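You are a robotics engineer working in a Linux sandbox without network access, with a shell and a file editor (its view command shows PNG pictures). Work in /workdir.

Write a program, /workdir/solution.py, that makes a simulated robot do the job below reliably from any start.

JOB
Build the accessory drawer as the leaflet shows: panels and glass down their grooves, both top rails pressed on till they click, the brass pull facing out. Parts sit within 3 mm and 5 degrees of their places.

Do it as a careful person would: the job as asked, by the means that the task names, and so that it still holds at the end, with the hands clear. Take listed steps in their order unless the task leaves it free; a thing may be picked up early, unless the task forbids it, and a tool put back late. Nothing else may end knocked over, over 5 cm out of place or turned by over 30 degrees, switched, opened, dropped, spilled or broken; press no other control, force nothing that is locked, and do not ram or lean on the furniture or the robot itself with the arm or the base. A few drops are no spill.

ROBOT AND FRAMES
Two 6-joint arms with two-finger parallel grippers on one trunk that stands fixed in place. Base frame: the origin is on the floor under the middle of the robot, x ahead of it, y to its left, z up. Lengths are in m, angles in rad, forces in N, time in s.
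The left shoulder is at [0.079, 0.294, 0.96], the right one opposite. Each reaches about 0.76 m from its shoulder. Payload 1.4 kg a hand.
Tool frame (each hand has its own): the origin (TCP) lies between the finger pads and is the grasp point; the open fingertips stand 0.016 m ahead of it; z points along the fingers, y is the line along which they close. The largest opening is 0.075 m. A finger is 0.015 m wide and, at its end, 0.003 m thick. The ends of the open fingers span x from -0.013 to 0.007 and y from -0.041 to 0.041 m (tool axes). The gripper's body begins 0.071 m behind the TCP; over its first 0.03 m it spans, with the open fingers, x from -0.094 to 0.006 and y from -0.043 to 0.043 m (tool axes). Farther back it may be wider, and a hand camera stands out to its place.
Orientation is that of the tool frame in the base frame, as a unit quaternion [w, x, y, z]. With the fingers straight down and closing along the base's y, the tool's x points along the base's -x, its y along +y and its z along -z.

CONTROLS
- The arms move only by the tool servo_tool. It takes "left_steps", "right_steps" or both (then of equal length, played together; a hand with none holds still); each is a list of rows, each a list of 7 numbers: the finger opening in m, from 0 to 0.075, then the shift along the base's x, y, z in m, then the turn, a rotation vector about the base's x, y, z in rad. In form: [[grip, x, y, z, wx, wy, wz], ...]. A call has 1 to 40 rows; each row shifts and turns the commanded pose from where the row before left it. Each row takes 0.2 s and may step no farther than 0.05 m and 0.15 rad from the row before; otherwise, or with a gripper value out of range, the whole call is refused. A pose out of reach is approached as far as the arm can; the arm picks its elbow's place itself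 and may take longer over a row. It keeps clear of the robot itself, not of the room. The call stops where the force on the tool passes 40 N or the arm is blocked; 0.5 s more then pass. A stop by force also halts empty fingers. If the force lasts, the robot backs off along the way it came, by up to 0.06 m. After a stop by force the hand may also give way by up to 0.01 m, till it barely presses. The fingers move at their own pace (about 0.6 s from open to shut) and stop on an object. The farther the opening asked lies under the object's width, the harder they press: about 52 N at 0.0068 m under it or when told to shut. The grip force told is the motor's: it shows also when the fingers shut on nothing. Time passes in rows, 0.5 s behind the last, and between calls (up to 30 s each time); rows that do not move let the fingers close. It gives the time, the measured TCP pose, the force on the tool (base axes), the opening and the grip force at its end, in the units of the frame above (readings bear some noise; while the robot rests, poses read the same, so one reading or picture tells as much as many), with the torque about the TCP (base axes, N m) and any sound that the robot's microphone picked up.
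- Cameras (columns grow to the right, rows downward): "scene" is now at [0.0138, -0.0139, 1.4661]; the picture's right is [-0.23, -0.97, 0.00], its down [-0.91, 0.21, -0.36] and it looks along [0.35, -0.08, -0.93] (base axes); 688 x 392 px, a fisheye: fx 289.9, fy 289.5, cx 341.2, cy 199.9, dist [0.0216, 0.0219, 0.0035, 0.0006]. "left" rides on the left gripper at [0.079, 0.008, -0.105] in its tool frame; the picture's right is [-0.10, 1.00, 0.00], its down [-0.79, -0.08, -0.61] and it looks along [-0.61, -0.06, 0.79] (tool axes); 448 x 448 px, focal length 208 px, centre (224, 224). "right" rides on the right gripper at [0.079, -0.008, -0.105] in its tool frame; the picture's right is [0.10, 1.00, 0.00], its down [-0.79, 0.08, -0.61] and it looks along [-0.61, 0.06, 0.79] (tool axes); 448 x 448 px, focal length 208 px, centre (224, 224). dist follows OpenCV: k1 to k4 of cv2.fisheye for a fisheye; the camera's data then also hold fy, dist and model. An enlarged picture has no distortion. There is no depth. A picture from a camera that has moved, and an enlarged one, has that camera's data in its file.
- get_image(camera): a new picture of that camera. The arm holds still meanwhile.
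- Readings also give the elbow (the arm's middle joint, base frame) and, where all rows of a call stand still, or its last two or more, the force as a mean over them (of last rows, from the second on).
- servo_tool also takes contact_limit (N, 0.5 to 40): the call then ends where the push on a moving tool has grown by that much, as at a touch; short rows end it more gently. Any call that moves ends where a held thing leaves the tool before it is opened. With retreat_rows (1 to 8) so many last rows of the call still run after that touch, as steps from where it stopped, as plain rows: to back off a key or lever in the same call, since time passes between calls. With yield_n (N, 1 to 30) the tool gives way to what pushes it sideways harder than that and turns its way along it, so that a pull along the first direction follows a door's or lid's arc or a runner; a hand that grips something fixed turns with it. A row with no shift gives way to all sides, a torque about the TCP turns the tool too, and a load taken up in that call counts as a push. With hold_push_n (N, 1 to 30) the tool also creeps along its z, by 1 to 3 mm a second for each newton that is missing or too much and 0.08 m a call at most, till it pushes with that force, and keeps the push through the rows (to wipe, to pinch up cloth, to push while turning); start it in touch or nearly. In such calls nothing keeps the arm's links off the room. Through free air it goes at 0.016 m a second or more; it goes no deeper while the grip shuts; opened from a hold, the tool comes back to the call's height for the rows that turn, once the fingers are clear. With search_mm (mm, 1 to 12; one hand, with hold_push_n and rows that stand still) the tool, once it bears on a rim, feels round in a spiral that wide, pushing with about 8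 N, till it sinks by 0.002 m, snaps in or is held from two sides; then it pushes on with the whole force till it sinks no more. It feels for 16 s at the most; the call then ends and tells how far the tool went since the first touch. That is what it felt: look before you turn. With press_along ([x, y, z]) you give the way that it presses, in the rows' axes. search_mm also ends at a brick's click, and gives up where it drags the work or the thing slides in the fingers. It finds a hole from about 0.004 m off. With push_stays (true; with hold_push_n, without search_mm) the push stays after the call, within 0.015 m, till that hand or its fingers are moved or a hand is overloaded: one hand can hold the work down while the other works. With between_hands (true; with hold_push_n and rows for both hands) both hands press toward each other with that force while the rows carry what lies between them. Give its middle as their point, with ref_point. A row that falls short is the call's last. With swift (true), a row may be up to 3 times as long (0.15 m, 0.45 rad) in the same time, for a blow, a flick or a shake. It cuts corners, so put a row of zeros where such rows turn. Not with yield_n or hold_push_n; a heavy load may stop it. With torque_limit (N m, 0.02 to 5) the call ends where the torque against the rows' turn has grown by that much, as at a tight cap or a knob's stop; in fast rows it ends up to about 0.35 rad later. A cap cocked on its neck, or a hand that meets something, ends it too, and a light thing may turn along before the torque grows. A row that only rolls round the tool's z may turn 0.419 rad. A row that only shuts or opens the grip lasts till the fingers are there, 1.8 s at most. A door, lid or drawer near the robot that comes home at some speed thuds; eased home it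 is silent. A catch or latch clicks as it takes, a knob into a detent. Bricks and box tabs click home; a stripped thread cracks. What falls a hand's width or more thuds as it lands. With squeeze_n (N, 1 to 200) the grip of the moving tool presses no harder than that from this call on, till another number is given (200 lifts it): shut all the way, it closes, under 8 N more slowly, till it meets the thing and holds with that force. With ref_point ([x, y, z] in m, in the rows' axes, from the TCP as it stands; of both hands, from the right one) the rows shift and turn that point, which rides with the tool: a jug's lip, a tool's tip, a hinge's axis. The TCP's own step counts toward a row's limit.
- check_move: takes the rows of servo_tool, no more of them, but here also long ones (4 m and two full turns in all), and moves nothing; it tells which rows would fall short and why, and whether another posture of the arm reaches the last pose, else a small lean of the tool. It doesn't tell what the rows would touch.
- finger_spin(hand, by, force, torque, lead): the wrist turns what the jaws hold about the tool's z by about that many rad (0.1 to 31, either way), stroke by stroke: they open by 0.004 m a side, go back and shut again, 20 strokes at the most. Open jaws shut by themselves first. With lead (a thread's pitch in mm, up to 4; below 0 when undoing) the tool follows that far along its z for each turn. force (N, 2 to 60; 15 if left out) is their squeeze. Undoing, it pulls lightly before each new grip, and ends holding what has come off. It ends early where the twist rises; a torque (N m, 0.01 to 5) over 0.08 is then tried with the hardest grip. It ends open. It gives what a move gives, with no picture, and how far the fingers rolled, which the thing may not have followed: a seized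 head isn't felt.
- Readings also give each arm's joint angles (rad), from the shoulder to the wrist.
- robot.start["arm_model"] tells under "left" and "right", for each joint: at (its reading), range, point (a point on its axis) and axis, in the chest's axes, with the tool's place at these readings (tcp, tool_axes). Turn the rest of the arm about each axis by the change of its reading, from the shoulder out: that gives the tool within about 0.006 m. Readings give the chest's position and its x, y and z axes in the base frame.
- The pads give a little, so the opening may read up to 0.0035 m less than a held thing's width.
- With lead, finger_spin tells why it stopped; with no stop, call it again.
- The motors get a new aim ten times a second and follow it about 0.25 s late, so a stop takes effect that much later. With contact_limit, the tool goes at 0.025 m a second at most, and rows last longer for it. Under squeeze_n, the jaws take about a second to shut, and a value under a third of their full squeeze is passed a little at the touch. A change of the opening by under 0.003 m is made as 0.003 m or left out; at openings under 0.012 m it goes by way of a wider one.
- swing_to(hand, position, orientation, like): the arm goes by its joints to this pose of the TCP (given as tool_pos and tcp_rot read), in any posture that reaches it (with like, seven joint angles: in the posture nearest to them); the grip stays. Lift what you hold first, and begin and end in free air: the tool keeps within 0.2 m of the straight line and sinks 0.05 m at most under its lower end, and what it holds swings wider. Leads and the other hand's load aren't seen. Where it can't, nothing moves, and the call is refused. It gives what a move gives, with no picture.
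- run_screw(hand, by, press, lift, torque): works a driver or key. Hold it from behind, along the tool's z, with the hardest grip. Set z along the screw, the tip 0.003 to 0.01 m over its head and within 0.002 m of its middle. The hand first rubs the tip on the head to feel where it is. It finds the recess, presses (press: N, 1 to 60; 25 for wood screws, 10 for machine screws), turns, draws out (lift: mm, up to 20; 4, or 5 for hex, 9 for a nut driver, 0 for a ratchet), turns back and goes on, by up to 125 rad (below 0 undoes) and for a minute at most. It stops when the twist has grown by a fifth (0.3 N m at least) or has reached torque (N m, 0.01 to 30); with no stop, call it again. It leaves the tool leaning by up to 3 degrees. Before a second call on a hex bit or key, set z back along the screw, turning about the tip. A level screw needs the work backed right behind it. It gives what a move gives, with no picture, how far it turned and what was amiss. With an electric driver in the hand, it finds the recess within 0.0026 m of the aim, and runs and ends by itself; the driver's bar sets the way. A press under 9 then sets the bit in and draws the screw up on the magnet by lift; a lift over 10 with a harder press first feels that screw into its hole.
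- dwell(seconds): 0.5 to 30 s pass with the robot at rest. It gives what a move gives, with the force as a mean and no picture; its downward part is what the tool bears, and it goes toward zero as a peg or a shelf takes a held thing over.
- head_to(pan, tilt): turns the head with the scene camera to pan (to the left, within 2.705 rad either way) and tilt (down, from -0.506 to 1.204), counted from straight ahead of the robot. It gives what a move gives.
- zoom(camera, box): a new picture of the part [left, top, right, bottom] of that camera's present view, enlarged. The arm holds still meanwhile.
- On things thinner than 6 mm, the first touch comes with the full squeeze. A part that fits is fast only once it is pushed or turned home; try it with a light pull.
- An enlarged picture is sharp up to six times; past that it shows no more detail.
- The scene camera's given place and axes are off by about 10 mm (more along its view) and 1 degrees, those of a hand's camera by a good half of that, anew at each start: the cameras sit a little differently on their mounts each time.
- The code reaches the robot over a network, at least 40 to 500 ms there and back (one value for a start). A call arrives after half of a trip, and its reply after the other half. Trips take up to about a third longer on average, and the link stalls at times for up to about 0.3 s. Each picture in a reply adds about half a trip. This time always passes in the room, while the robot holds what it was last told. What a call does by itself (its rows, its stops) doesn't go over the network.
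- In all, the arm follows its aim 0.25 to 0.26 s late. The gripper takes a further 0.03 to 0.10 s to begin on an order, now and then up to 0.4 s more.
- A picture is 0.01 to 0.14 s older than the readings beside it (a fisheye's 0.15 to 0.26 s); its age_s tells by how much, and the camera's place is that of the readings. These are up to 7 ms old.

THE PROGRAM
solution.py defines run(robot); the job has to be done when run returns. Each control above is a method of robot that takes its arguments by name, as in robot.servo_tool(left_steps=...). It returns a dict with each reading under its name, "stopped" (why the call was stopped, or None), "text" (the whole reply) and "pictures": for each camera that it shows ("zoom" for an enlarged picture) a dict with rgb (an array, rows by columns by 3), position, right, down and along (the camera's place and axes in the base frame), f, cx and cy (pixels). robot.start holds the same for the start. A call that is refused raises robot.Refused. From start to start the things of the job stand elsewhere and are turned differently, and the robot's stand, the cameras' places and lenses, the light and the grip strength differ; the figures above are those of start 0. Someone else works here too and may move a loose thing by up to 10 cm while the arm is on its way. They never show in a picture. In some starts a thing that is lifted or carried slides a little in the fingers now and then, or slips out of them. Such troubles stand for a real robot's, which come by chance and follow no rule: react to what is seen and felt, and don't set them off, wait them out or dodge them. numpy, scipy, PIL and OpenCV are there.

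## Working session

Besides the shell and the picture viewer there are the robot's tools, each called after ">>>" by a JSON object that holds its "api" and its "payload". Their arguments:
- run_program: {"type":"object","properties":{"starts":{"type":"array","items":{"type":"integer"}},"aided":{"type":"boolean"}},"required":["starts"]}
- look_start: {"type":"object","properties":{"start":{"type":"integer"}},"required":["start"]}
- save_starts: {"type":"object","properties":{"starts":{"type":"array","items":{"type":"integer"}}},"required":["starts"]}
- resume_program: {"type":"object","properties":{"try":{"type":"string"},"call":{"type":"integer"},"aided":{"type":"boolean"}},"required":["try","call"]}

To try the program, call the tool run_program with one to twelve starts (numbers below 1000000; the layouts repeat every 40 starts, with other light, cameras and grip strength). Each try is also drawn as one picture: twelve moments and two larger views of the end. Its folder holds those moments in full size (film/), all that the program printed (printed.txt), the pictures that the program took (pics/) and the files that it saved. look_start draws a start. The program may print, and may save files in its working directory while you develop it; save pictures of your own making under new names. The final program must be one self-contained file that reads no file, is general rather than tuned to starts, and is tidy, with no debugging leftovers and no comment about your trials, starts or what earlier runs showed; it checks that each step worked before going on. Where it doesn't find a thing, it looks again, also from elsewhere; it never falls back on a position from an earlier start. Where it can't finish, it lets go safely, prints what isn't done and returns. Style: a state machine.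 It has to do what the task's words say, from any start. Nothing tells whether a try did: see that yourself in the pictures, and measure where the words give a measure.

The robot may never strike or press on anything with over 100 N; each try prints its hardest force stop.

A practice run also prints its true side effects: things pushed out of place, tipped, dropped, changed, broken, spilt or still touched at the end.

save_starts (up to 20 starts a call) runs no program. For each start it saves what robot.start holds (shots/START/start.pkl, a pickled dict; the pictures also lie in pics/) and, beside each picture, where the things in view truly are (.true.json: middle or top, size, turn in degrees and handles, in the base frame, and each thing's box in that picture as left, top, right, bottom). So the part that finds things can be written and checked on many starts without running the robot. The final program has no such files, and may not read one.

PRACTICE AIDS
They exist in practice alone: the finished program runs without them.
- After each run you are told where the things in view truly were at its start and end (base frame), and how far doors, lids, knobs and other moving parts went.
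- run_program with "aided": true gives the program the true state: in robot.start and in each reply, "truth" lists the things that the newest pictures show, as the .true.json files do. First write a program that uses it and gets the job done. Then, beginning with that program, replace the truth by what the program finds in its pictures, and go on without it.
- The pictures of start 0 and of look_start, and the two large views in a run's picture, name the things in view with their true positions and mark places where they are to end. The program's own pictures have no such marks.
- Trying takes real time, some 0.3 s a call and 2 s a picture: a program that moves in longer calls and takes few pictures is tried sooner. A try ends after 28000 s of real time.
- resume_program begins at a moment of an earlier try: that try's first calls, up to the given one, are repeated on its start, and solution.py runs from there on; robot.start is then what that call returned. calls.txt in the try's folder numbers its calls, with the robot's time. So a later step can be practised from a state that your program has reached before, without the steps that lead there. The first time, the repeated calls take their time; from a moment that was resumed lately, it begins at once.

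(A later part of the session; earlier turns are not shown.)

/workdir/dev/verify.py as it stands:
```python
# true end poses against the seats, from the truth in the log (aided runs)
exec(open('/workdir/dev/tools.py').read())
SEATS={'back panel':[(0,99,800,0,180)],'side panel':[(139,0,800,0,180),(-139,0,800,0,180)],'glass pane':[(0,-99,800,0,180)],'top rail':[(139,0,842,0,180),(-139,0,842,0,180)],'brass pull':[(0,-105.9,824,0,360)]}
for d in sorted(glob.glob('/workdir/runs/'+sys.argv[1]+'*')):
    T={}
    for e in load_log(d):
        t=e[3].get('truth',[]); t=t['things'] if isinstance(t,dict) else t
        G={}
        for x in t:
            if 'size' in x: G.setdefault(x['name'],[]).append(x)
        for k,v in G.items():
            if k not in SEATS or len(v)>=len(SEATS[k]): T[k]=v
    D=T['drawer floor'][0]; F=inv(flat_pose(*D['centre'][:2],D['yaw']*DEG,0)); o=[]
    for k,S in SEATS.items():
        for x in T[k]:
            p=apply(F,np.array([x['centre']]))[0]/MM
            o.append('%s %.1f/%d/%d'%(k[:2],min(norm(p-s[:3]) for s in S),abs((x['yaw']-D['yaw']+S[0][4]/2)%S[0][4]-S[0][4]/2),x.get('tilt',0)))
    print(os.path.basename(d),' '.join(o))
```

```bash
cd /workdir && export OMP_NUM_THREADS=1 && python3 dev/verify.py 038 | cut -c10-200; grep -B7 -A12 -m1 "PRINT check" runs/038_start153/dbg.txt | cut -c1-170; echo; grep -B6 -m1 "PRINT enter" runs/038_start152/dbg.txt | cut -c1-170
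```

```text
147 ba 0.4/0/0 si 0.8/0/0 si 2.2/0/0 gl 0.4/0/1 to 0.8/1/0 to 1.7/1/0 br 0.9/0/4
148 ba 1.0/0/0 si 2.1/0/0 si 0.2/0/0 gl 0.6/0/1 to 1.0/0/0 to 2.1/0/0 br 0.8/0/4
149 ba 0.9/0/0 si 0.7/0/0 si 0.6/0/0 gl 1.1/0/0 to 0.7/0/0 to 0.7/0/0 br 0.9/0/3
150 ba 1.0/0/0 si 1.0/0/0 si 1.0/0/0 gl 1.0/0/1 to 0.0/0/0 to 0.0/0/0 br 1.0/0/4
151 ba 1.2/0/0 si 0.3/0/0 si 0.3/0/0 gl 0.2/0/0 to 0.3/0/0 to 0.9/0/0 br 0.4/0/3
152 ba 0.2/0/0 si 0.9/0/0 si 0.9/0/0 gl 0.9/0/0 to 0.8/0/0 to 0.6/0/0 br 1.8/0/3
153 ba 0.7/0/0 si 0.2/0/0 si 1.2/1/0 gl 1.1/0/0 to 1.2/0/0 to 1.2/0/0 br 0.5/0/3
154 ba 0.9/0/0 si 1.3/0/0 si 1.3/1/0 gl 0.5/0/1 to 1.3/1/0 to 0.4/0/0 br 0.6/0/4
155 ba 1.0/0/0 si 0.7/0/0 si 1.5/1/0 gl 1.0/0/0 to 0.7/0/0 to 1.5/0/0 br 1.0/0/3
156 ba 1.3/0/0 si 1.2/1/0 si 0.3/0/0 gl 1.9/0/0 to 1.2/1/0 to 0.7/0/0 br 1.6/0/3
157 ba 1.0/0/0 si 0.4/0/0 si 1.3/0/0 gl 0.6/0/0 to 0.4/0/0 to 0.4/0/0 br 1.1/0/3
158 ba 0.9/0/0 si 1.2/0/0 si 0.3/0/0 gl 1.5/0/0 to 0.3/0/0 to 1.1/0/0 br 0.8/0/3
      OFF [ 0.   0.  -4.   0.  -0.2 -4. ] roll -0.5 lead [-1.  0. -4.] inhand [-2.2 0.2 0.8|-3.6 -0.1 -2.8]
480 703s RELEASE
   grip 0.0401
483 710s CHECK
   488 obsm l[0.5 -1.5 -0.7|-7.9 -0.8 2.0] r[-1.4 3.0 1.8|7.8 -17.1 3.9] M 93/76/93/96/90 T 38/33/36/00/00 d[-0.2 0.3 0.0|-0.0 0.2 5.3]
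   489 obs l[0.5 -1.5 -0.6|-7.8 -0.8 2.0] M 73
   494 obsm l[0.6 -1.5 -0.7|-7.8 -0.9 2.1] r[-1.4 3.0 1.8|7.1 -17.2 4.5] M 83/76/94/96/90 T 37/35/37/00/00 d[-0.0 -0.0 -0.1|0.1 0.1 -0.0]
PRINT check: the brass pull or its place is not where it should be
494 710s RECOVER
   grip 0.0401
496 726s LOOK_ROUND
   501 best drawer floor 0.77 (430.9 -81.3 748.0 | y-131.8 p0.0 r0.0)
   501 best drawer floor 0.77 (430.9 -81.3 748.0 | y-131.8 p0.0 r0.0)
   502 best brass pull 0.73 (351.3 -11.5 822.9 | y-131.7 p0.5 r20.5)
   502 best brass pull 0.62 (351.4 -11.6 823.0 | y-131.6 p0.5 r20.4)
   503 best brass pull 0.47 (351.8 -10.8 820.5 | y-131.8 p0.2 r0.8)
   503 best brass pull 0.62 (352.9 -11.5 819.1 | y-132.1 p-0.4 r32.1)
   503 best brass pull 0.62 (352.9 -11.5 819.0 | y-132.1 p-0.5 r32.1)
   504 best brass pull 0.67 (346.2 -28.4 758.9 | y-131.7 p-0.0 r-177.7)
   504 best brass pull 0.67 (346.3 -28.4 758.9 | y-131.7 p-0.0 r-177.6)

513 816s ENTER
   519 obsn l[-2.3 -0.2 0.1|-10.8 5.7 -3.9] r[-1.2 1.9 -1.9|10.8 -0.0 -1.3] M 92/82/86/91/90 T 93/00/57/58/00 d[0.1 0.1 0.0|-0.0 -0.0 0.2]
      OFF [-1.3  3.2 10.5 -1.3  3.3  9.9] roll 0.8 lead [ 1.  1. -2.] inhand [0.8 -0.2 0.0|0.8 -0.0 -1.3]
   525 obsm l[-2.5 -0.1 0.2|-10.9 5.0 -4.0] r[-1.2 1.9 -1.9|10.8 -0.0 -1.3] M 46/80/83/88/90 T 93/00/61/59/00 d[0.1 0.1 0.1|0.0 0.0 -0.2]
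   526 obs r[-1.2 2.0 -1.9|10.4 0.3 -1.1] M 77
   531 obsm l[-2.5 -0.1 0.2|-10.9 5.0 -4.0] r[-1.2 2.0 -1.9|10.4 0.3 -1.1] M 37/77/72/88/90 T 94/00/83/82/00 d[0.3 -0.4 -0.0|0.0 0.0 0.2]
PRINT enter: the brass pull or its place is not where it should be
```

```bash
cd /workdir && ls && wc -l src/*.py && diff -r src dev/src_038 && echo same && grep -n "in_guides" src/*.py && ls runs | tail -5
```

```text
dev
pics
runs
shots
solution.py
src
start0
   350 src/a_geom.py
   390 src/b_vision.py
   201 src/c_arm.py
   517 src/d_world.py
   129 src/e_move.py
   428 src/f_plan.py
   365 src/g_job.py
  2380 total
same
src/d_world.py:69:    def in_guides(self, frame, entry):
src/f_plan.py:99:        return self.base is not None and self.thing.in_guides(self.over_goal(0), self.entry)
src/f_plan.py:373:            if part.in_guides(drawer @ seat @ turn, part.ENTRY):
038_start154
038_start155
038_start156
038_start157
038_start158
```

```bash
cd /workdir && sed -n 1,140p src/d_world.py
```

```text
# ---------------------------------------------------------------- what is known of the scene

HALF_TURN = spot(0, 0, 0, 180)


class Drawer(Body):
    name = 'drawer floor'
    doubt = DOUBT = spread([0, 0, 1.5], [5, 5, 0])
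    DEPTH = 0.037
    fallen = False

    def __init__(self):
        super().__init__(drawer_shape())
        self.failures = []


class Part(Body):
    """A loose part, and the seats in the drawer that it may take.

    DOUBT: how well its pose is known when it is first seen.
    TILTS: yaw, pitch and roll in which it may rest, in degrees.
    RESTS: rolls in which it may be laid down, upright first, each with a cost.
    DEPTH: how far the fingers reach down beside it.
    ENTRY: its height over the seat when the guides begin to take it.
    PLAY: how far off it may be then, lengthwise and across.
    MOUTH: how much deeper it must be to have passed the guides' lead-in.
    SURE: the share of its edges that must show for it to count as found.
    """
    TURNS = [np.eye(4), HALF_TURN]
    RESTS = [(0, 0)]
    MOUTH = 0.004
    CLICKS = False
    SURE = 0.7
    rack = None
    fallen = False

    def __init__(self, name, shape, seats):
        super().__init__(shape)
        self.name, self.seats = name, seats
        self.ends = shape.half * [[-1, 0, -1], [1, 0, -1]]
        self.half_lying = shape.half
        self.found = False
        self.done = False
        self.failures = []

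    @property
    def doubt(self):
        return self.DOUBT

    def lying_at(self, place, last):
        """Poses in which the part may lie at this place (x, y, yaw) after it left the pose `last`, and their doubt."""
        return self.tilted(flat_pose(*place, BOARD_TOP + self.half_lying[2])), self.DOUBT

    def lookalikes(self):
        """Other poses with nearly the same outline, which must not be taken for the present one."""
        return []

    def cues(self, plan):
        """What marks the part on a plan besides its outline, and where."""
        return 0, []

    def colour_suits(self, view):
        return 1

    def offset_from(self, frame):
        """How far the two ends of the part's underside are from where they would be in that pose."""
        return apply(inv(frame) @ self.world, self.ends) - self.ends

    def in_guides(self, frame, entry):
        """Whether the part is on its way down to that pose from the height `entry` over it, or there."""
        offset = self.offset_from(frame)
        return abs(offset[:, :2]).max() < 0.004 and -0.004 < offset[:, 2].max() < entry - self.MOUTH

    def guided_doubt(self):
        """How the part may lie in its guides."""
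        length, _, height = self.shape.half / MM
        return spread(np.array([0.3 / height, 1.5 / length, 0.3 / length]) / DEG, [0.4, 0.3, 2.5])

    def slide_doubt(self):
        """How the part may have slid between the fingers that hold it."""
        to_own = twist_map(self.local)
        return to_own @ spread([0, 5, 0], [4, 0, 0.3 * self.DEPTH / MM]) @ to_own.T

    def end_boxes(self):
        box = block(-0.03, 0.03, -0.02, 0.02, -0.04, min(2 * self.shape.half[2], 0.075))
        return [apply(self.world, box + end) for end in self.ends]

    def tilted(self, frame):
        turns = Rotation.from_euler('ZYX', self.TILTS, degrees=True).as_matrix()
        return [pose(rot_z(yaw_of(frame)) @ turn, frame[:3, 3]) for turn in turns]

    def resting(self, roll):
        """The part's pose when it touches a level plane, rolled by so many degrees."""
        frame = pose(rot_x(roll * DEG))
        return raised(frame, -apply(frame, self.shape.hull)[:, 2].min())

    def failures_here(self):
        return [task for task in self.failures if near(task.origin, self.world, 360, 30)]


class Panel(Part):
    DOUBT = spread([2, 0.3, 1.5], [6, 4, 0.5])
    DROPPED = spread([7, 3, 3], 6)
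    TILTS = [(0, 0, 0), (0, 0, 6), (0, 0, -6)]
    DEPTH, ENTRY, PLAY = 0.03, 0.072, np.array([1.0, 0.8]) * MM
    MOUTH = 0.007
    SURE = 0.6
    UPRIGHT = np.cos(16 * DEG)

    def __init__(self, name, shape, seats, rack):
        super().__init__(name, shape, seats)
        self.rack = rack
        self.half_lying = np.array([shape.half[0], shape.half[2], 0.011])

    @property
    def fallen(self):
        return self.found and self.world[2, 2] < self.UPRIGHT

    @property
    def doubt(self):
        return self.DROPPED if self.fallen or self.parent else self.DOUBT

    def likeness(self, colours):
        return (tinge(colours, GREEN) if self.shape.clear else colours.min(-1) / 60 - 1.8).clip(0, 1)

    def cues(self, plan):
        alongs = self.shape.half[0] / MM * np.array([-0.85, -0.3, 0.3, 0.85])
        return self.likeness(plan.colour), list(product(alongs, (-20, 20)))

    def colour_suits(self, view):
        return 1 if self.world[2, 2] > self.UPRIGHT else min(1, 0.4 + self.likeness(view.colours(self, 0.7)).mean())

    def tilted(self, frame):
        if frame[2, 2] > self.UPRIGHT:
            return super().tilted(frame)
        return [frame @ pose(rot_x(roll * DEG)) for roll in (0, 18, -18, 36, -36)]

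    def lying_at(self, place, last):
        """A panel topples with its top edge away from where its lower edge was."""
        frame = flat_pose(*place, BOARD_TOP + 0.018)
```

```bash
cd /workdir && cat src/g_job.py
```

```text
# ---------------------------------------------------------------- the state machine

class Job:
    """Each state is a method that returns the next state, or None at the end."""
    STEADY = spread(0.4, 0.8)
    ARRIVED = spread(0.8, 3)
    PATIENCE = 8

    def __init__(self, robot):
        self.robot = robot
        self.world = World(robot)
        self.mover = Mover(self.world)
        self.planner = Planner(self.world)
        self.task = self.watcher = self.offset = self.allowance = None
        self.troubles = self.misses = 0
        self.head_angles = cycle([(0, 1.06), (-0.15, 1.0), (0.1, 1.1)])

    def run(self):
        state = self.wake
        while state is not None:
            try:
                state = state()
            except (Trouble, self.robot.Refused) as trouble:
                print('%s: %s' % (state.__name__, trouble))
                self.troubles += 1
                state = self.recover if self.troubles < 2 * self.PATIENCE else None
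        left = [part.name for part in self.world.to_do]
        print('Not done: %s.' % ', '.join(left) if left else 'The drawer is built.')

    # looking and deciding

    def wake(self):
        for arm in self.world.arms:
            calibrated = self.world.calibrate_hand(arm)
            self.mover.park(arm)
            if not calibrated:
                self.world.calibrate_hand(arm)
        return self.survey

    def survey(self):
        for pan, tilt in islice(self.head_angles, 3):
            self.world.update(self.robot.head_to(pan=pan, tilt=tilt))
            if self.world.survey():
                return self.look_round
        print('The work board and the drawer floor were not found.')
        return None

    def look_round(self):
        self.mover.park_both(self.watcher or self.world.arms[0])
        self.task = None
        if self.troubles >= self.PATIENCE or not self.world.to_do:
            return None
        if not self.world.refresh():
            self.troubles += 1
            return self.survey
        return self.plan if self.world.to_do[0].found else self.search

    def search(self):
        """Look over the table with the hands' cameras for a part that the head does not see."""
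        world, part = self.world, self.world.to_do[0]
        for arm in world.arms:
            for y, heading in ((0.5, 30), (0.25, 0), (0.0, -30)):
                turn = tool_turn(arm.side * heading * DEG + 0.5 * np.sin(2 * self.troubles), -10 * DEG)
                self.mover.travel(arm, pose(turn, (0.47, arm.side * y, BOARD_TOP + 0.17)))
                views = world.hand_views(arm)
                world.observe(views, world.marks())
                if world.find_part(part, views, arm):
                    return self.plan
            self.mover.park(arm)
        raise Trouble('the %s is not to be seen' % part.name)

    def plan(self):
        self.task, part = self.planner.next_transfer(), self.world.to_do[0]
        if self.task is None:
            part.failures.append(Transfer(part, None, self.planner.grasps[part], 0))
            raise Trouble('no hand can bring the %s to its place' % part.name)
        return self.approach

    # taking hold

    def approach(self):
        task, arm, thing = self.task, self.task.arm, self.task.thing
        if not task.giver:
            self.mover.park(self.world.other(arm))
        arm.grip = task.opening
        self.mover.travel(arm, task.over_thing(thing.DEPTH + 0.04))
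        if self.world.examine(arm, thing) < 0.45:
            raise Trouble('the %s is not where it was seen' % thing.name)
        if task.giver or near(task.origin, thing.world, 4 if thing.fallen else 8 + 4 * min(self.troubles, 2), 12):
            self.mover.straight(arm, task.over_thing(thing.DEPTH + 0.04))
            return self.straddle if task.opening == WIDEST else self.descend
        self.troubles += 0.5
        return self.plan

    def descend(self):
        task, arm, thing = self.task, self.task.arm, self.task.thing
        for height in (thing.DEPTH + 0.012, 0.001, 0, 0):
            self.mover.straight(arm, task.over_thing(height))
            if self.world.glance(arm, thing, thing.doubt / 16) < 0.35 and height > thing.DEPTH:
                raise Trouble('the %s has moved' % thing.name)
            if near(task.over_thing(0), arm.hand.world, 3, (1 if height else 2.5) + 120 * thing.DEPTH):
                return self.grasp
        if not near(task.over_thing(0), arm.hand.world, 5, 6.5):
            raise Trouble('the fingers do not get round the %s' % thing.name)
        self.mover.relax(arm)
        return self.grasp

    def straddle(self):
        """Bring the fingers down over a lying panel, which they barely span."""
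        task, arm, panel = self.task, self.task.arm, self.task.thing
        lined_up, tips = False, np.array([[0, 0, 0.016]])
        clear = (abs(apply(task.take, tips)[0, 1]) + panel.shape.half[1] + 0.007) / abs(task.take[1, 2])
        for _ in range(12):
            self.mover.straight(arm, task.over_thing(-2.5 * MM if lined_up else clear), 0.04)
            if self.world.glance(arm, panel, panel.doubt / 16) < 0.35:
                raise Trouble('the %s has moved' % panel.name)
            offset = inv(task.over_thing(0)) @ arm.hand.world
            _, aside, deeper = (apply(offset, tips) - tips)[0]
            if deeper > -0.7 * MM and abs(aside) < 2.5 * MM:
                return self.grasp
            if lined_up and abs(aside) > 2 * MM:
                self.mover.relax(arm)
            lined_up = abs(aside) < (2 if lined_up else 0.8) * MM and offset[1, 1] > np.cos(3 * DEG)
        raise Trouble('the fingers do not get round the %s' % panel.name)

    def push(self):
        task = self.task
        self.mover.straight(task.arm, task.over_goal(0) @ inv(task.origin) @ task.thing.world @ task.hold, 0.03)
        task.thing.local = task.over_goal(0)
        return self.release

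    def grasp(self):
        task, arm, thing = self.task, self.task.arm, self.task.thing
        if isinstance(task, Push):
            return self.push
        self.mover.set_grip(arm, 0)
        if not task.gripped:
            raise Trouble('the fingers did not shut squarely on the %s' % thing.name)
        if thing is self.world.drawer:
            return self.drag
        begun = task.entered
        slip = to_twist(inv(arm.hand.world) @ task.over_thing(0)) * [0, 1, 0, 1, 0, 1]
        thing.parent, thing.local, arm.load = arm.hand, from_twist(slip) @ inv(task.hold), thing
        if task.giver:
            task.giver.arm.load = None
            self.mover.let_go(task.giver.arm, task.giver.opening, along_fingers=True)
            self.mover.park(task.giver.arm)
        return self.watch if begun else self.lift

    def offer(self):
        """Hold a panel out to the other hand, which is to take it with a better grasp."""
        arm = self.task.arm
        for tool, task in islice(self.planner.handovers(self.task), 6 * self.task.setbacks, 60, 2):
            if self.mover.can_travel(arm, tool):
                self.mover.travel(arm, tool)
                self.mover.straight(arm, tool)
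                self.check_load()
                self.task = task
                return self.approach
        raise Trouble('the %s cannot be handed over' % self.task.thing.name)

    def drag(self):
        """Slide the drawer along its path, correcting each step by where it has got to."""
        world, arm, drawer = self.world, self.task.arm, self.world.drawer
        for step, frame in enumerate(world.board.world @ np.r_[self.task.goal[1:], self.task.goal[-1:]]):
            before = arm.hand.world
            self.mover.straight(arm, frame @ inv(drawer.world) @ before, 0.04)
            turn = yaw_of(arm.hand.world @ inv(before))
            drawer.local = flat_pose(*arm.hand.world[:2, 3], turn) @ inv(flat_pose(*before[:2, 3], 0)) @ drawer.local
            lost = step % 2 and world.best_pose(drawer, [drawer.local], drawer.DOUBT, [world.close_view(drawer.box)]) < 0.45
            if lost or not near(arm.aim, arm.tool, 25, 70):
                raise Trouble('the drawer does not follow the hand')
        return self.release

    def check_load(self):
        part_shows, marks_show = self.world.see_load(self.task.arm)
        if not self.task.gripped or part_shows < 0.3:
            raise Trouble('the %s does not show in the hand' % self.task.thing.name)
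        if marks_show < 0.45:
            raise Trouble('the drawer is not where it was seen')

    def lift(self):
        self.mover.lift_clear(self.task.arm)
        self.check_load()
        self.mover.draw_in(self.task.arm)
        return self.carry

    # setting down

    def move_over_goal(self, height, aside=(0, 0)):
        self.mover.straight(self.task.arm, self.task.over_goal(height) @ shift(*aside) @ inv(self.task.thing.local), 0.04)

    def measure(self, doubt=None):
        """Find how far the part's ends are from the goal."""
        task, part = self.task, self.task.thing
        if self.world.compare(task, self.watcher, doubt) < 0.55:
            self.world.locate(self.watcher)
            if self.world.compare(task, self.watcher, self.ARRIVED) < 0.45:
                raise Trouble('the %s or its place is not where it should be' % part.name)
        self.offset = part.offset_from(task.over_goal(0))

    def carry(self):
        task = self.task
        if not task.base:
            return self.offer
        self.mover.travel(task.arm, task.over_goal(task.entry + 0.032) @ inv(task.thing.local))
        self.check_load()
        return self.watch if task.entry else self.lay_down

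    def lay_down(self):
        for height in (0.008, 0.0):
            self.move_over_goal(height)
        return self.release

    def watch(self):
        """Bring the free hand's camera to where it sees the part go in."""
        self.watcher, free = self.task.arm, self.world.other(self.task.arm)
        free.grip = WIDEST
        for tool in self.planner.lookouts(self.task):
            if self.mover.can_travel(free, tool):
                self.watcher = free
                self.task.lookouts.append(tool)
                self.mover.travel(free, tool)
                self.world.locate(free)
                break
        self.world.clicks = self.misses = 0
        self.allowance = np.zeros(2)
        return self.tell_way_round if isinstance(self.task.thing, Pull) else self.align

    def tell_way_round(self):
        task, part = self.task, self.task.thing
        self.measure(self.ARRIVED)
        believed = part.local
        self.world.confirm(part, [task.arm, self.watcher])
        if near(believed, part.local, 90, 10):
            return self.align
        task.origin = task.origin @ HALF_TURN
        self.troubles += 1
        return self.put_back

    def align(self):
        task, part = self.task, self.task.thing
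        for attempt in range(12):
            self.measure(self.STEADY if attempt else self.ARRIVED)
            gaps = self.offset[:, 2] - task.entry
            if task.entered:
                return self.lower
            roll = to_twist(inv(task.over_goal(0)) @ part.world)[0]
            sideways = abs(self.offset[:, :2] - self.allowance) / part.PLAY
            error = max(sideways.max(), np.ptp(gaps) / (1.5 * MM), abs(roll) / DEG)
            if error < 1 + attempt / 8 and gaps.max() < 0.008:
                return self.enter
            self.move_over_goal(task.entry + (0.0045 if error < 4 else 0.009), self.allowance)
        raise Trouble('the %s cannot be held over its place' % part.name)

    def enter(self):
        """Go down into the guides; after a miss, allow for the way in which the part strayed."""
        task = self.task
        for _ in range(3):
            self.mover.rise(task.arm, task.entry - task.thing.MOUTH - 0.005 - self.offset[:, 2].mean(), 0.03)
            self.measure(2 * self.STEADY)
            if task.entered:
                return self.lower
            if self.offset[:, 2].max() > task.entry - 0.0012:
                break
        self.misses += 1
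        if self.misses > 4:
            raise Trouble('the %s does not go in' % task.thing.name)
        self.allowance = (self.allowance - 0.7 * self.offset[:, :2].mean(0)).clip(-1.5 * MM, 1.5 * MM)
        self.mover.relax(task.arm)
        self.mover.rise(task.arm, task.entry + 0.008 - self.offset[:, 2].min())
        return self.align

    def lower(self):
        clicks = self.task.thing.CLICKS
        for enough in (0.0012, 0.0012, 0.0018):
            if self.offset[:, 2].max() < (0.003 if clicks else enough):
                break
            self.mover.rise(self.task.arm, -self.offset[:, 2].mean() - 0.004, 0.04)
            self.measure()
        if not self.task.entered:
            raise Trouble('the %s has left its guides' % self.task.thing.name)
        return self.press if clicks else self.release

    def press(self):
        """Press harder and harder until it clicks, or until the arm can do no more."""
        with suppress(Trouble):
            for force in range(10, 31, 4):
                if not self.world.clicks:
                    self.mover.press(self.task.arm, force)
        self.mover.relax(self.task.arm)
        return self.release

    def release(self):
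        self.mover.let_go(self.task.arm, self.task.opening)
        if self.task.base is self.world.drawer:
            return self.check
        self.troubles += 0.5
        return self.look_round

    def check(self):
        """A part that is right down is held in place by its guides."""
        part = self.task.thing
        self.measure()
        if not self.task.entered or abs(self.offset[:, 2]).max() > 2 * MM:
            raise Trouble('the %s does not sit in its place' % part.name)
        if isinstance(part, Pull) and not self.world.confirm(part, [self.task.arm, self.watcher]):
            raise Trouble('the %s sits askew or the wrong way round' % part.name)
        if part.CLICKS and not self.world.clicks and self.offset[:, 2].mean() > 0.7 * MM:
            raise Trouble('the %s has not clicked home' % part.name)
        part.parent, part.local, part.done = self.world.drawer, self.task.goal, True
        self.troubles = 0
        return self.look_round

    # when something went wrong

    def recover(self):
        task = self.task
        if task and task.giver and task.giver.arm.load:
            self.task = task.giver
            self.mover.let_go(task.arm, task.opening, along_fingers=True)
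            return self.recover
        if task and task.arm.load:
            task.setbacks += 1
            self.mover.set_grip(task.arm, 0)
            if task.arm.opening > task.width / 4 and task.setbacks < 7:
                return {5: self.put_back if task.base else self.put_down, 6: self.put_down}.get(task.setbacks, self.regain)
        if task and task not in task.thing.failures:
            task.thing.failures.append(task)
        if task and (task.arm.load or not task.arm.parked):
            opening = max(task.opening, task.arm.opening + 0.01 * (task.arm.grip == 0))
            self.mover.let_go(task.arm, opening, task.along_fingers and not task.arm.load)
        return self.look_round

    def regain(self):
        """With the part still in the hand: get clear, look again, and go on or take it back."""
        task, arm = self.task, self.task.arm
        self.mover.relax(arm)
        if clearance(arm.load.hull, self.world.obstacles(arm.hand)) < 0.015:
            self.mover.lift_clear(arm)
        self.mover.park(self.world.other(arm))
        self.world.follow_drawer(self.world.overview())
        self.check_load()
        if task.base and (task.setbacks > 2 or np.isinf(arm.strain(task.over_goal(task.entry) @ inv(arm.load.local)))):
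            task.turn_back(self.world.board)
        return self.carry

    def put_back(self):
        """Set the part down where it came from."""
        task = self.task
        task.turn_back(self.world.board)
        self.mover.park(self.world.other(task.arm))
        self.mover.travel(task.arm, task.over_goal(0.04) @ inv(task.thing.local))
        return self.lay_down

    def put_down(self):
        """With no way back, lower the part onto whatever is under it."""
        arm, drops = self.task.arm, np.arange(0, 0.4, 0.002)
        free = clearance(apply(arm.hand.world, arm.laden_hull) - drops[:, None, None] * [0, 0, 1], self.world.obstacles(arm.hand))
        self.mover.rise(arm, -drops[(free < 0).argmax()], 0.04)
        return self.release


def run(robot):
    Job(robot).run()
```

```bash
cd /workdir && grep -n "" runs/038_start153/dbg.txt | grep -n -i -E "pull" | tail -60 | cut -c1-220; cat runs/038_start153/printed.txt | tail -20
```

```text
18:18:   26 best brass pull 0.75 (333.6 54.5 754.8 | y124.7 p0.5 r9.5)
19:19:   26 best brass pull 0.73 (333.6 54.5 754.6 | y124.8 p0.6 r9.6)
21:21:TASK brass pull right to board take (1.9 1.4 15.5 | y179.4 p-7.0 r-175.0) goal (380.0 105.0 8.3 | y-30.0 p0.0 r16.0) ()
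24:24:   29 best brass pull 0.89 (332.9 56.0 752.5 | y124.7 p-0.6 r15.6)
25:25:   29 best brass pull 0.90 (332.8 56.1 752.3 | y124.7 p-0.7 r15.6)
46:46:   62 best brass pull 0.92 (590.1 -459.3 754.8 | y-119.6 p-0.5 r17.2)
47:47:   62 best brass pull 0.92 (590.1 -459.4 754.8 | y-119.6 p-0.5 r17.2)
74:74:   102 best brass pull 0.89 (589.5 -458.8 755.7 | y-119.7 p-0.6 r17.1)
75:75:   102 best brass pull 0.86 (589.5 -458.9 755.6 | y-119.7 p-0.6 r17.0)
119:119:   159 best brass pull 0.90 (589.4 -458.8 755.7 | y-119.8 p-0.7 r17.0)
120:120:   159 best brass pull 0.88 (589.5 -458.8 755.6 | y-119.7 p-0.7 r17.0)
163:163:   215 best brass pull 0.88 (589.4 -458.7 755.7 | y-119.7 p-0.6 r17.0)
164:164:   215 best brass pull 0.90 (589.5 -458.8 755.6 | y60.4 p0.5 r-17.0)
202:202:   262 best brass pull 0.87 (586.4 -456.2 759.5 | y61.0 p-0.2 r-16.4)
203:203:   262 best brass pull 0.87 (586.5 -456.2 759.4 | y61.0 p-0.2 r-16.3)
244:244:   316 best brass pull 0.85 (586.4 -456.1 759.5 | y61.3 p-0.5 r-16.4)
245:245:   316 best brass pull 0.86 (586.5 -456.2 759.5 | y61.3 p-0.5 r-16.4)
286:286:   365 best brass pull 0.87 (586.4 -456.1 759.6 | y61.4 p-0.6 r-16.3)
287:287:   365 best brass pull 0.86 (586.4 -456.1 759.5 | y61.4 p-0.6 r-16.3)
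330:330:   418 best brass pull 0.83 (586.3 -456.0 759.7 | y61.5 p-0.6 r-16.3)
331:331:   418 best brass pull 0.83 (586.3 -456.0 759.7 | y61.5 p-0.6 r-16.3)
333:333:TASK brass pull right to drawer floor take (0.0 -0.0 13.5 | y-0.0 p0.0 r180.0) goal (0.0 -105.9 75.8 | y0.0 p0.0 r0.0) ()
336:336:   421 best brass pull 0.89 (588.2 -459.9 754.8 | y61.8 p-0.3 r-17.1)
337:337:   421 best brass pull 0.90 (588.2 -460.0 754.6 | y61.8 p-0.1 r-17.1)
354:354:   451 best brass pull 0.62 (356.4 -13.7 872.1 | y-131.4 p0.2 r-2.8)
374:374:PRINT check: the brass pull or its place is not where it should be
380:380:   502 best brass pull 0.73 (351.3 -11.5 822.9 | y-131.7 p0.5 r20.5)
381:381:   502 best brass pull 0.62 (351.4 -11.6 823.0 | y-131.6 p0.5 r20.4)
382:382:   503 best brass pull 0.47 (351.8 -10.8 820.5 | y-131.8 p0.2 r0.8)
383:383:   503 best brass pull 0.62 (352.9 -11.5 819.1 | y-132.1 p-0.4 r32.1)
384:384:   503 best brass pull 0.62 (352.9 -11.5 819.0 | y-132.1 p-0.5 r32.1)
385:385:   504 best brass pull 0.67 (346.2 -28.4 758.9 | y-131.7 p-0.0 r-177.7)
386:386:   504 best brass pull 0.67 (346.3 -28.4 758.9 | y-131.7 p-0.0 r-177.6)
387:387:   505 best brass pull 0.19 (657.4 -89.9 756.9 | y18.7 p-0.0 r4.8)
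388:388:   505 best brass pull 0.20 (657.4 -89.9 756.9 | y18.6 p0.0 r4.9)
389:389:   506 best brass pull 0.53 (366.1 -3.2 759.3 | y-132.1 p-0.4 r19.0)
390:390:   506 best brass pull 0.56 (368.8 -4.0 760.2 | y48.0 p0.1 r28.1)
391:391:   506 best brass pull 0.55 (368.8 -4.0 760.2 | y48.0 p0.1 r28.0)
392:392:   507 best brass pull 0.74 (339.2 -36.6 758.6 | y-131.7 p-0.0 r-177.6)
393:393:   507 best brass pull 0.75 (339.2 -36.6 758.5 | y-131.7 p-0.0 r-177.5)
395:395:TASK brass pull left to drawer floor take (-0.0 0.0 13.5 | y180.0 p0.0 r180.0) goal (0.0 -105.9 75.8 | y0.0 p0.0 r0.0) ()
398:398:   510 best brass pull 0.76 (353.8 -9.5 823.1 | y-131.6 p1.3 r27.5)
399:399:   510 best brass pull 0.92 (354.1 -11.1 821.8 | y48.2 p-0.5 r-25.9)
401:401:TASK brass pull left to drawer floor take (-0.0 0.0 13.5 | y180.0 p0.0 r180.0) goal (0.0 -105.9 75.8 | y0.0 p0.0 r0.0) ()
404:404:   513 best brass pull 0.77 (355.4 -11.6 816.6 | y48.5 p-0.3 r-23.3)
405:405:   513 best brass pull 0.77 (355.5 -11.6 816.4 | y48.5 p-0.3 r-23.4)
421:421:   541 best brass pull 0.86 (355.0 -12.0 874.9 | y-131.7 p1.7 r-1.9)
442:442:   587 best brass pull 0.86 (351.9 -10.5 824.1 | y-132.0 p0.0 r2.8)
check: the brass pull or its place is not where it should be
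The drawer is built.
```

```bash
cd /workdir && sed -n 350,380p runs/038_start153/dbg.txt | cut -c1-240; echo; grep -h "OFF" runs/03[5-8]_*/dbg.txt | head -3 | cut -c1-240; sed -n 140,260p src/d_world.py
```

```text
   443 obsn l[0.5 -1.8 -0.5|-7.2 -1.7 1.6] M 71
443 678s TELL_WAY_ROUND
   448 obsn l[0.6 -1.6 -0.6|-7.8 -1.1 1.9] r[-1.3 3.2 1.8|9.4 -17.0 5.5] M 92/81/92/96/90 T 74/51/51/00/00 d[-0.1 0.2 0.1|-0.1 -0.0 -0.2]
      OFF [-0.7  5.6 48.4 -0.7  5.5 48.5] roll -1.3 lead [1. 1. 1.] inhand [-0.0 0.5 0.3|-2.8 0.2 -2.2]
   451 best brass pull 0.62 (356.4 -13.7 872.1 | y-131.4 p0.2 r-2.8)
451 678s ALIGN
   456 obsm l[0.6 -1.6 -0.6|-7.7 -1.0 2.0] r[-1.2 3.2 1.8|9.4 -16.8 5.4] M 90/81/91/96/89 T 76/51/46/00/00 d[-0.1 0.1 -0.1|-0.1 0.0 -0.2]
      OFF [-0.9  4.8 48.4 -0.9  5.1 48.2] roll -2.8 lead [1. 1. 1.] inhand [-1.6 0.8 0.8|-3.1 -0.1 -2.6]
   462 obsn l[0.7 -1.5 -0.6|-7.7 -0.8 2.0] r[-1.5 3.1 1.7|9.6 -18.0 6.2] M 82/80/91/97/89 T 77/48/57/00/00 d[-0.0 -0.0 -0.0|-0.0 0.0 -0.0]
      OFF [-1.2 -0.3 26.  -1.2 -0.1 25.6] roll -0.6 lead [ 1. -0. -1.] inhand [-1.6 0.8 0.7|-3.1 -0.1 -2.6]
   468 obsn l[0.7 -1.5 -0.6|-7.7 -0.7 2.0] r[-1.4 3.1 1.8|9.8 -17.7 6.6] M 86/80/92/96/88 T 76/51/58/00/00 d[-0.0 -0.1 -0.1|0.1 0.0 0.0]
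      OFF [-0.7  0.4 20.6 -0.7  0.1 20.3] roll 0.0 lead [-0. -1. -3.] inhand [-1.6 0.7 0.7|-3.1 -0.1 -2.6]
468 694s ENTER
   474 obsn l[0.5 -1.5 -0.6|-7.8 -0.6 2.0] r[-1.5 3.1 1.8|10.0 -18.2 6.6] M 81/78/92/95/90 T 78/46/65/00/00 d[-0.0 -0.0 0.0|0.0 0.0 0.1]
      OFF [-1.3  0.3  6.6 -1.3  0.1  6.2] roll -0.1 lead [-0. -1. -4.] inhand [-1.7 0.7 0.7|-3.0 -0.1 -2.5]
474 698s LOWER
   480 obsm l[0.5 -1.5 -0.6|-7.9 -0.7 2.0] r[-1.3 2.9 1.6|10.8 -16.8 6.0] M 71/69/88/95/90 T 65/44/54/00/00 d[-0.5 -0.3 -0.2|0.0 0.0 -0.1]
      OFF [ 0.   0.  -4.   0.  -0.2 -4. ] roll -0.5 lead [-1.  0. -4.] inhand [-2.2 0.2 0.8|-3.6 -0.1 -2.8]
480 703s RELEASE
   grip 0.0401
483 710s CHECK
   488 obsm l[0.5 -1.5 -0.7|-7.9 -0.8 2.0] r[-1.4 3.0 1.8|7.8 -17.1 3.9] M 93/76/93/96/90 T 38/33/36/00/00 d[-0.2 0.3 0.0|-0.0 0.2 5.3]
   489 obs l[0.5 -1.5 -0.6|-7.8 -0.8 2.0] M 73
   494 obsm l[0.6 -1.5 -0.7|-7.8 -0.9 2.1] r[-1.4 3.0 1.8|7.1 -17.2 4.5] M 83/76/94/96/90 T 37/35/37/00/00 d[-0.0 -0.0 -0.1|0.1 0.1 -0.0]
PRINT check: the brass pull or its place is not where it should be
494 710s RECOVER
   grip 0.0401
496 726s LOOK_ROUND
   501 best drawer floor 0.77 (430.9 -81.3 748.0 | y-131.8 p0.0 r0.0)
   501 best drawer floor 0.77 (430.9 -81.3 748.0 | y-131.8 p0.0 r0.0)
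   502 best brass pull 0.73 (351.3 -11.5 822.9 | y-131.7 p0.5 r20.5)

      OFF [-17.1  -7.8 102.9 -17.3  -9.3 113.9] roll 1.6 lead [-0. -0. -0.] inhand [-0.6 0.0 0.5|-0.8 0.1 0.4]
      OFF [ 0.3 -1.2 76.6  0.3  0.8 76.3] roll 0.5 lead [-0. -1.  4.] inhand [-0.4 0.0 0.4|-2.2 -0.8 -0.0]
      OFF [ 0.3 -0.2 76.3  0.3 -0.2 76. ] roll -0.1 lead [-0. -1.  4.] inhand [-0.3 0.1 0.5|-2.4 -0.7 -0.3]
        frame = flat_pose(*place, BOARD_TOP + 0.018)
        side = np.copysign(1, apply(inv(frame) @ last, self.ends)[:, 1].mean())
        return self.tilted(frame @ pose(rot_x(side * 90 * DEG))), self.DROPPED

    def lookalikes(self):
        return [self.world @ pose(rot_y(np.pi))] if self.shape.clear and self.world[2, 2] < self.UPRIGHT else []


class Rail(Part):
    DOUBT = spread([12, 3, 2], [5, 5, 5])
    TILTS = [(0, 0, 0), (0, 5, 0), (0, -5, 0), (0, 0, 28), (0, 0, -28), (0, 0, 90)]
    RESTS = [(0, 0), (48, 20)]
    DEPTH, ENTRY, PLAY = 0.011, 0.009, np.array([0.6, 0.6]) * MM
    CLICKS = True

    def cues(self, plan):
        return plan.hole_map(), [(x, 0) for x in HOLES]


class Pull(Part):
    DOUBT = spread([7, 3, 5], [4, 4, 4])
    TILTS = [(yaw, 0, roll) for yaw in (0, 180) for roll in (4, 16, 32, 90, -90, 180)]
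    RESTS = [(16, 0), (38, 2), (-22, 2), (105, 25), (-108, 25)]
    DEPTH, ENTRY, PLAY = 0.012, 0.0144, np.array([1.2, 0.7]) * MM
    TURNS = [np.eye(4)]
    SURE = 0.45

    @staticmethod
    def brassy(colours):
        """Brass is a deeper yellow than wood."""
        red, green, blue = np.moveaxis(colours + 10, -1, 0)
        return (np.log(green / blue * np.sqrt(green / red)) / 0.25 - 1.1).clip(0, 1)

    def likeness(self, colours):
        """The pull's top may glint white."""
        return np.maximum(self.brassy(colours), (colours[..., 1] / 20 - 11).clip(0, 1))

    def cues(self, plan):
        return self.likeness(plan.colour), [(-15, 0), (15, 0)]

    def lookalikes(self):
        return [self.world @ HALF_TURN]

    def colour_suits(self, view):
        middle, rim = view.colours(self, 0.7), view.colours(self, 1)
        return 0.4 + min(0.6, self.likeness(middle).mean(), 8 * self.brassy(rim).mean())


def drawer_parts():
    """The parts in the leaflet's order."""
    level = FLOOR_TOP + PANEL_HALF
    sides = [spot(x, 0, level, 90) for x in (139, -139)]
    rails = [spot(x, 0, POST_TOP + 6, 90) for x in (139, -139)]
    return [Panel('back panel', panel_shape(133), [spot(0, 99, level)], spot(280, 0, PANEL_HALF, 90)),
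            Panel('first side panel', panel_shape(93), sides, spot(-215, 30, PANEL_HALF, 90)),
            Panel('second side panel', panel_shape(93), sides, spot(-280, 30, PANEL_HALF, 90)),
            Panel('glass pane', glass_shape(), [spot(0, -99, level)], spot(215, 0, PANEL_HALF, 90)),
            Rail('first top rail', rail_shape(), rails),
            Rail('second top rail', rail_shape(), rails),
            Pull('brass pull', pull_shape(), [spot(0, -105.9, level + PANEL_HALF - 11.4)])]


class World:
    """Takes pictures, and keeps the poses of the hands and of all things up to date."""
    AREA = ((0.16, 0.8), (-0.8, 0.65))

    def __init__(self, robot):
        self.robot = robot
        self.arms = [Arm(name, robot.start) for name in HANDS]
        self.head = Body()
        self.board = Body(board_shape())
        self.drawer = Drawer()
        self.parts = drawer_parts()
        self.glass = self.parts[3]
        self.table = Body(table_shape())
        self.trunk = Body(trunk_shape())
        self.backdrop = Body(backdrop_shape(), self.board)
        self.clicks = 0

    @property
    def things(self):
        return [self.board, self.drawer] + [part for part in self.parts if part.found]

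    @property
    def to_do(self):
        return [part for part in self.parts if not part.done]

    def other(self, arm):
        return self.arms[1 - self.arms.index(arm)]

    def obstacles(self, *apart):
        return [self.table, self.trunk, self.backdrop] + [t for t in self.things if not any(t.rides_on(b) for b in apart)]

    def free_seats(self, part):
        return [seat for seat in part.seats
                if not any(other.done and near(other.local, seat, 360, 10) for other in self.parts)]

    def listen(self, reply):
        self.clicks += any(word in str(reply.get('heard')) for word in ('snap', 'click'))
        return reply

    def update(self, reading):
        self.listen(reading)
        for arm in self.arms:
            arm.update(reading)

    # pictures

    def zoom(self, name, box):
        return self.listen(self.robot.zoom(camera=name, box=[int(v) for v in box]))['pictures']['zoom']

    def close_view(self, points, arm=None):
        """An enlarged picture of these points, from the head or from a hand."""
        name, camera = (arm.name, arm.camera) if arm else ('scene', self.head)
        lens = self.robot.start['pictures'][name]
        size = np.array(lens['rgb'].shape[1::-1])
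        pixels = np.clip(to_pixels(lens, apply(inv(camera.world), points)), 0, size)
        low, high = pixels.min(0), pixels.max(0)
        half = int(np.clip((high - low).max() / 2 + 6, 40, size.min() / 2))
        middle = np.clip((low + high) // 2, half, size - half)
        return View(self.zoom(name, np.r_[middle - half, middle + half]), camera)
```

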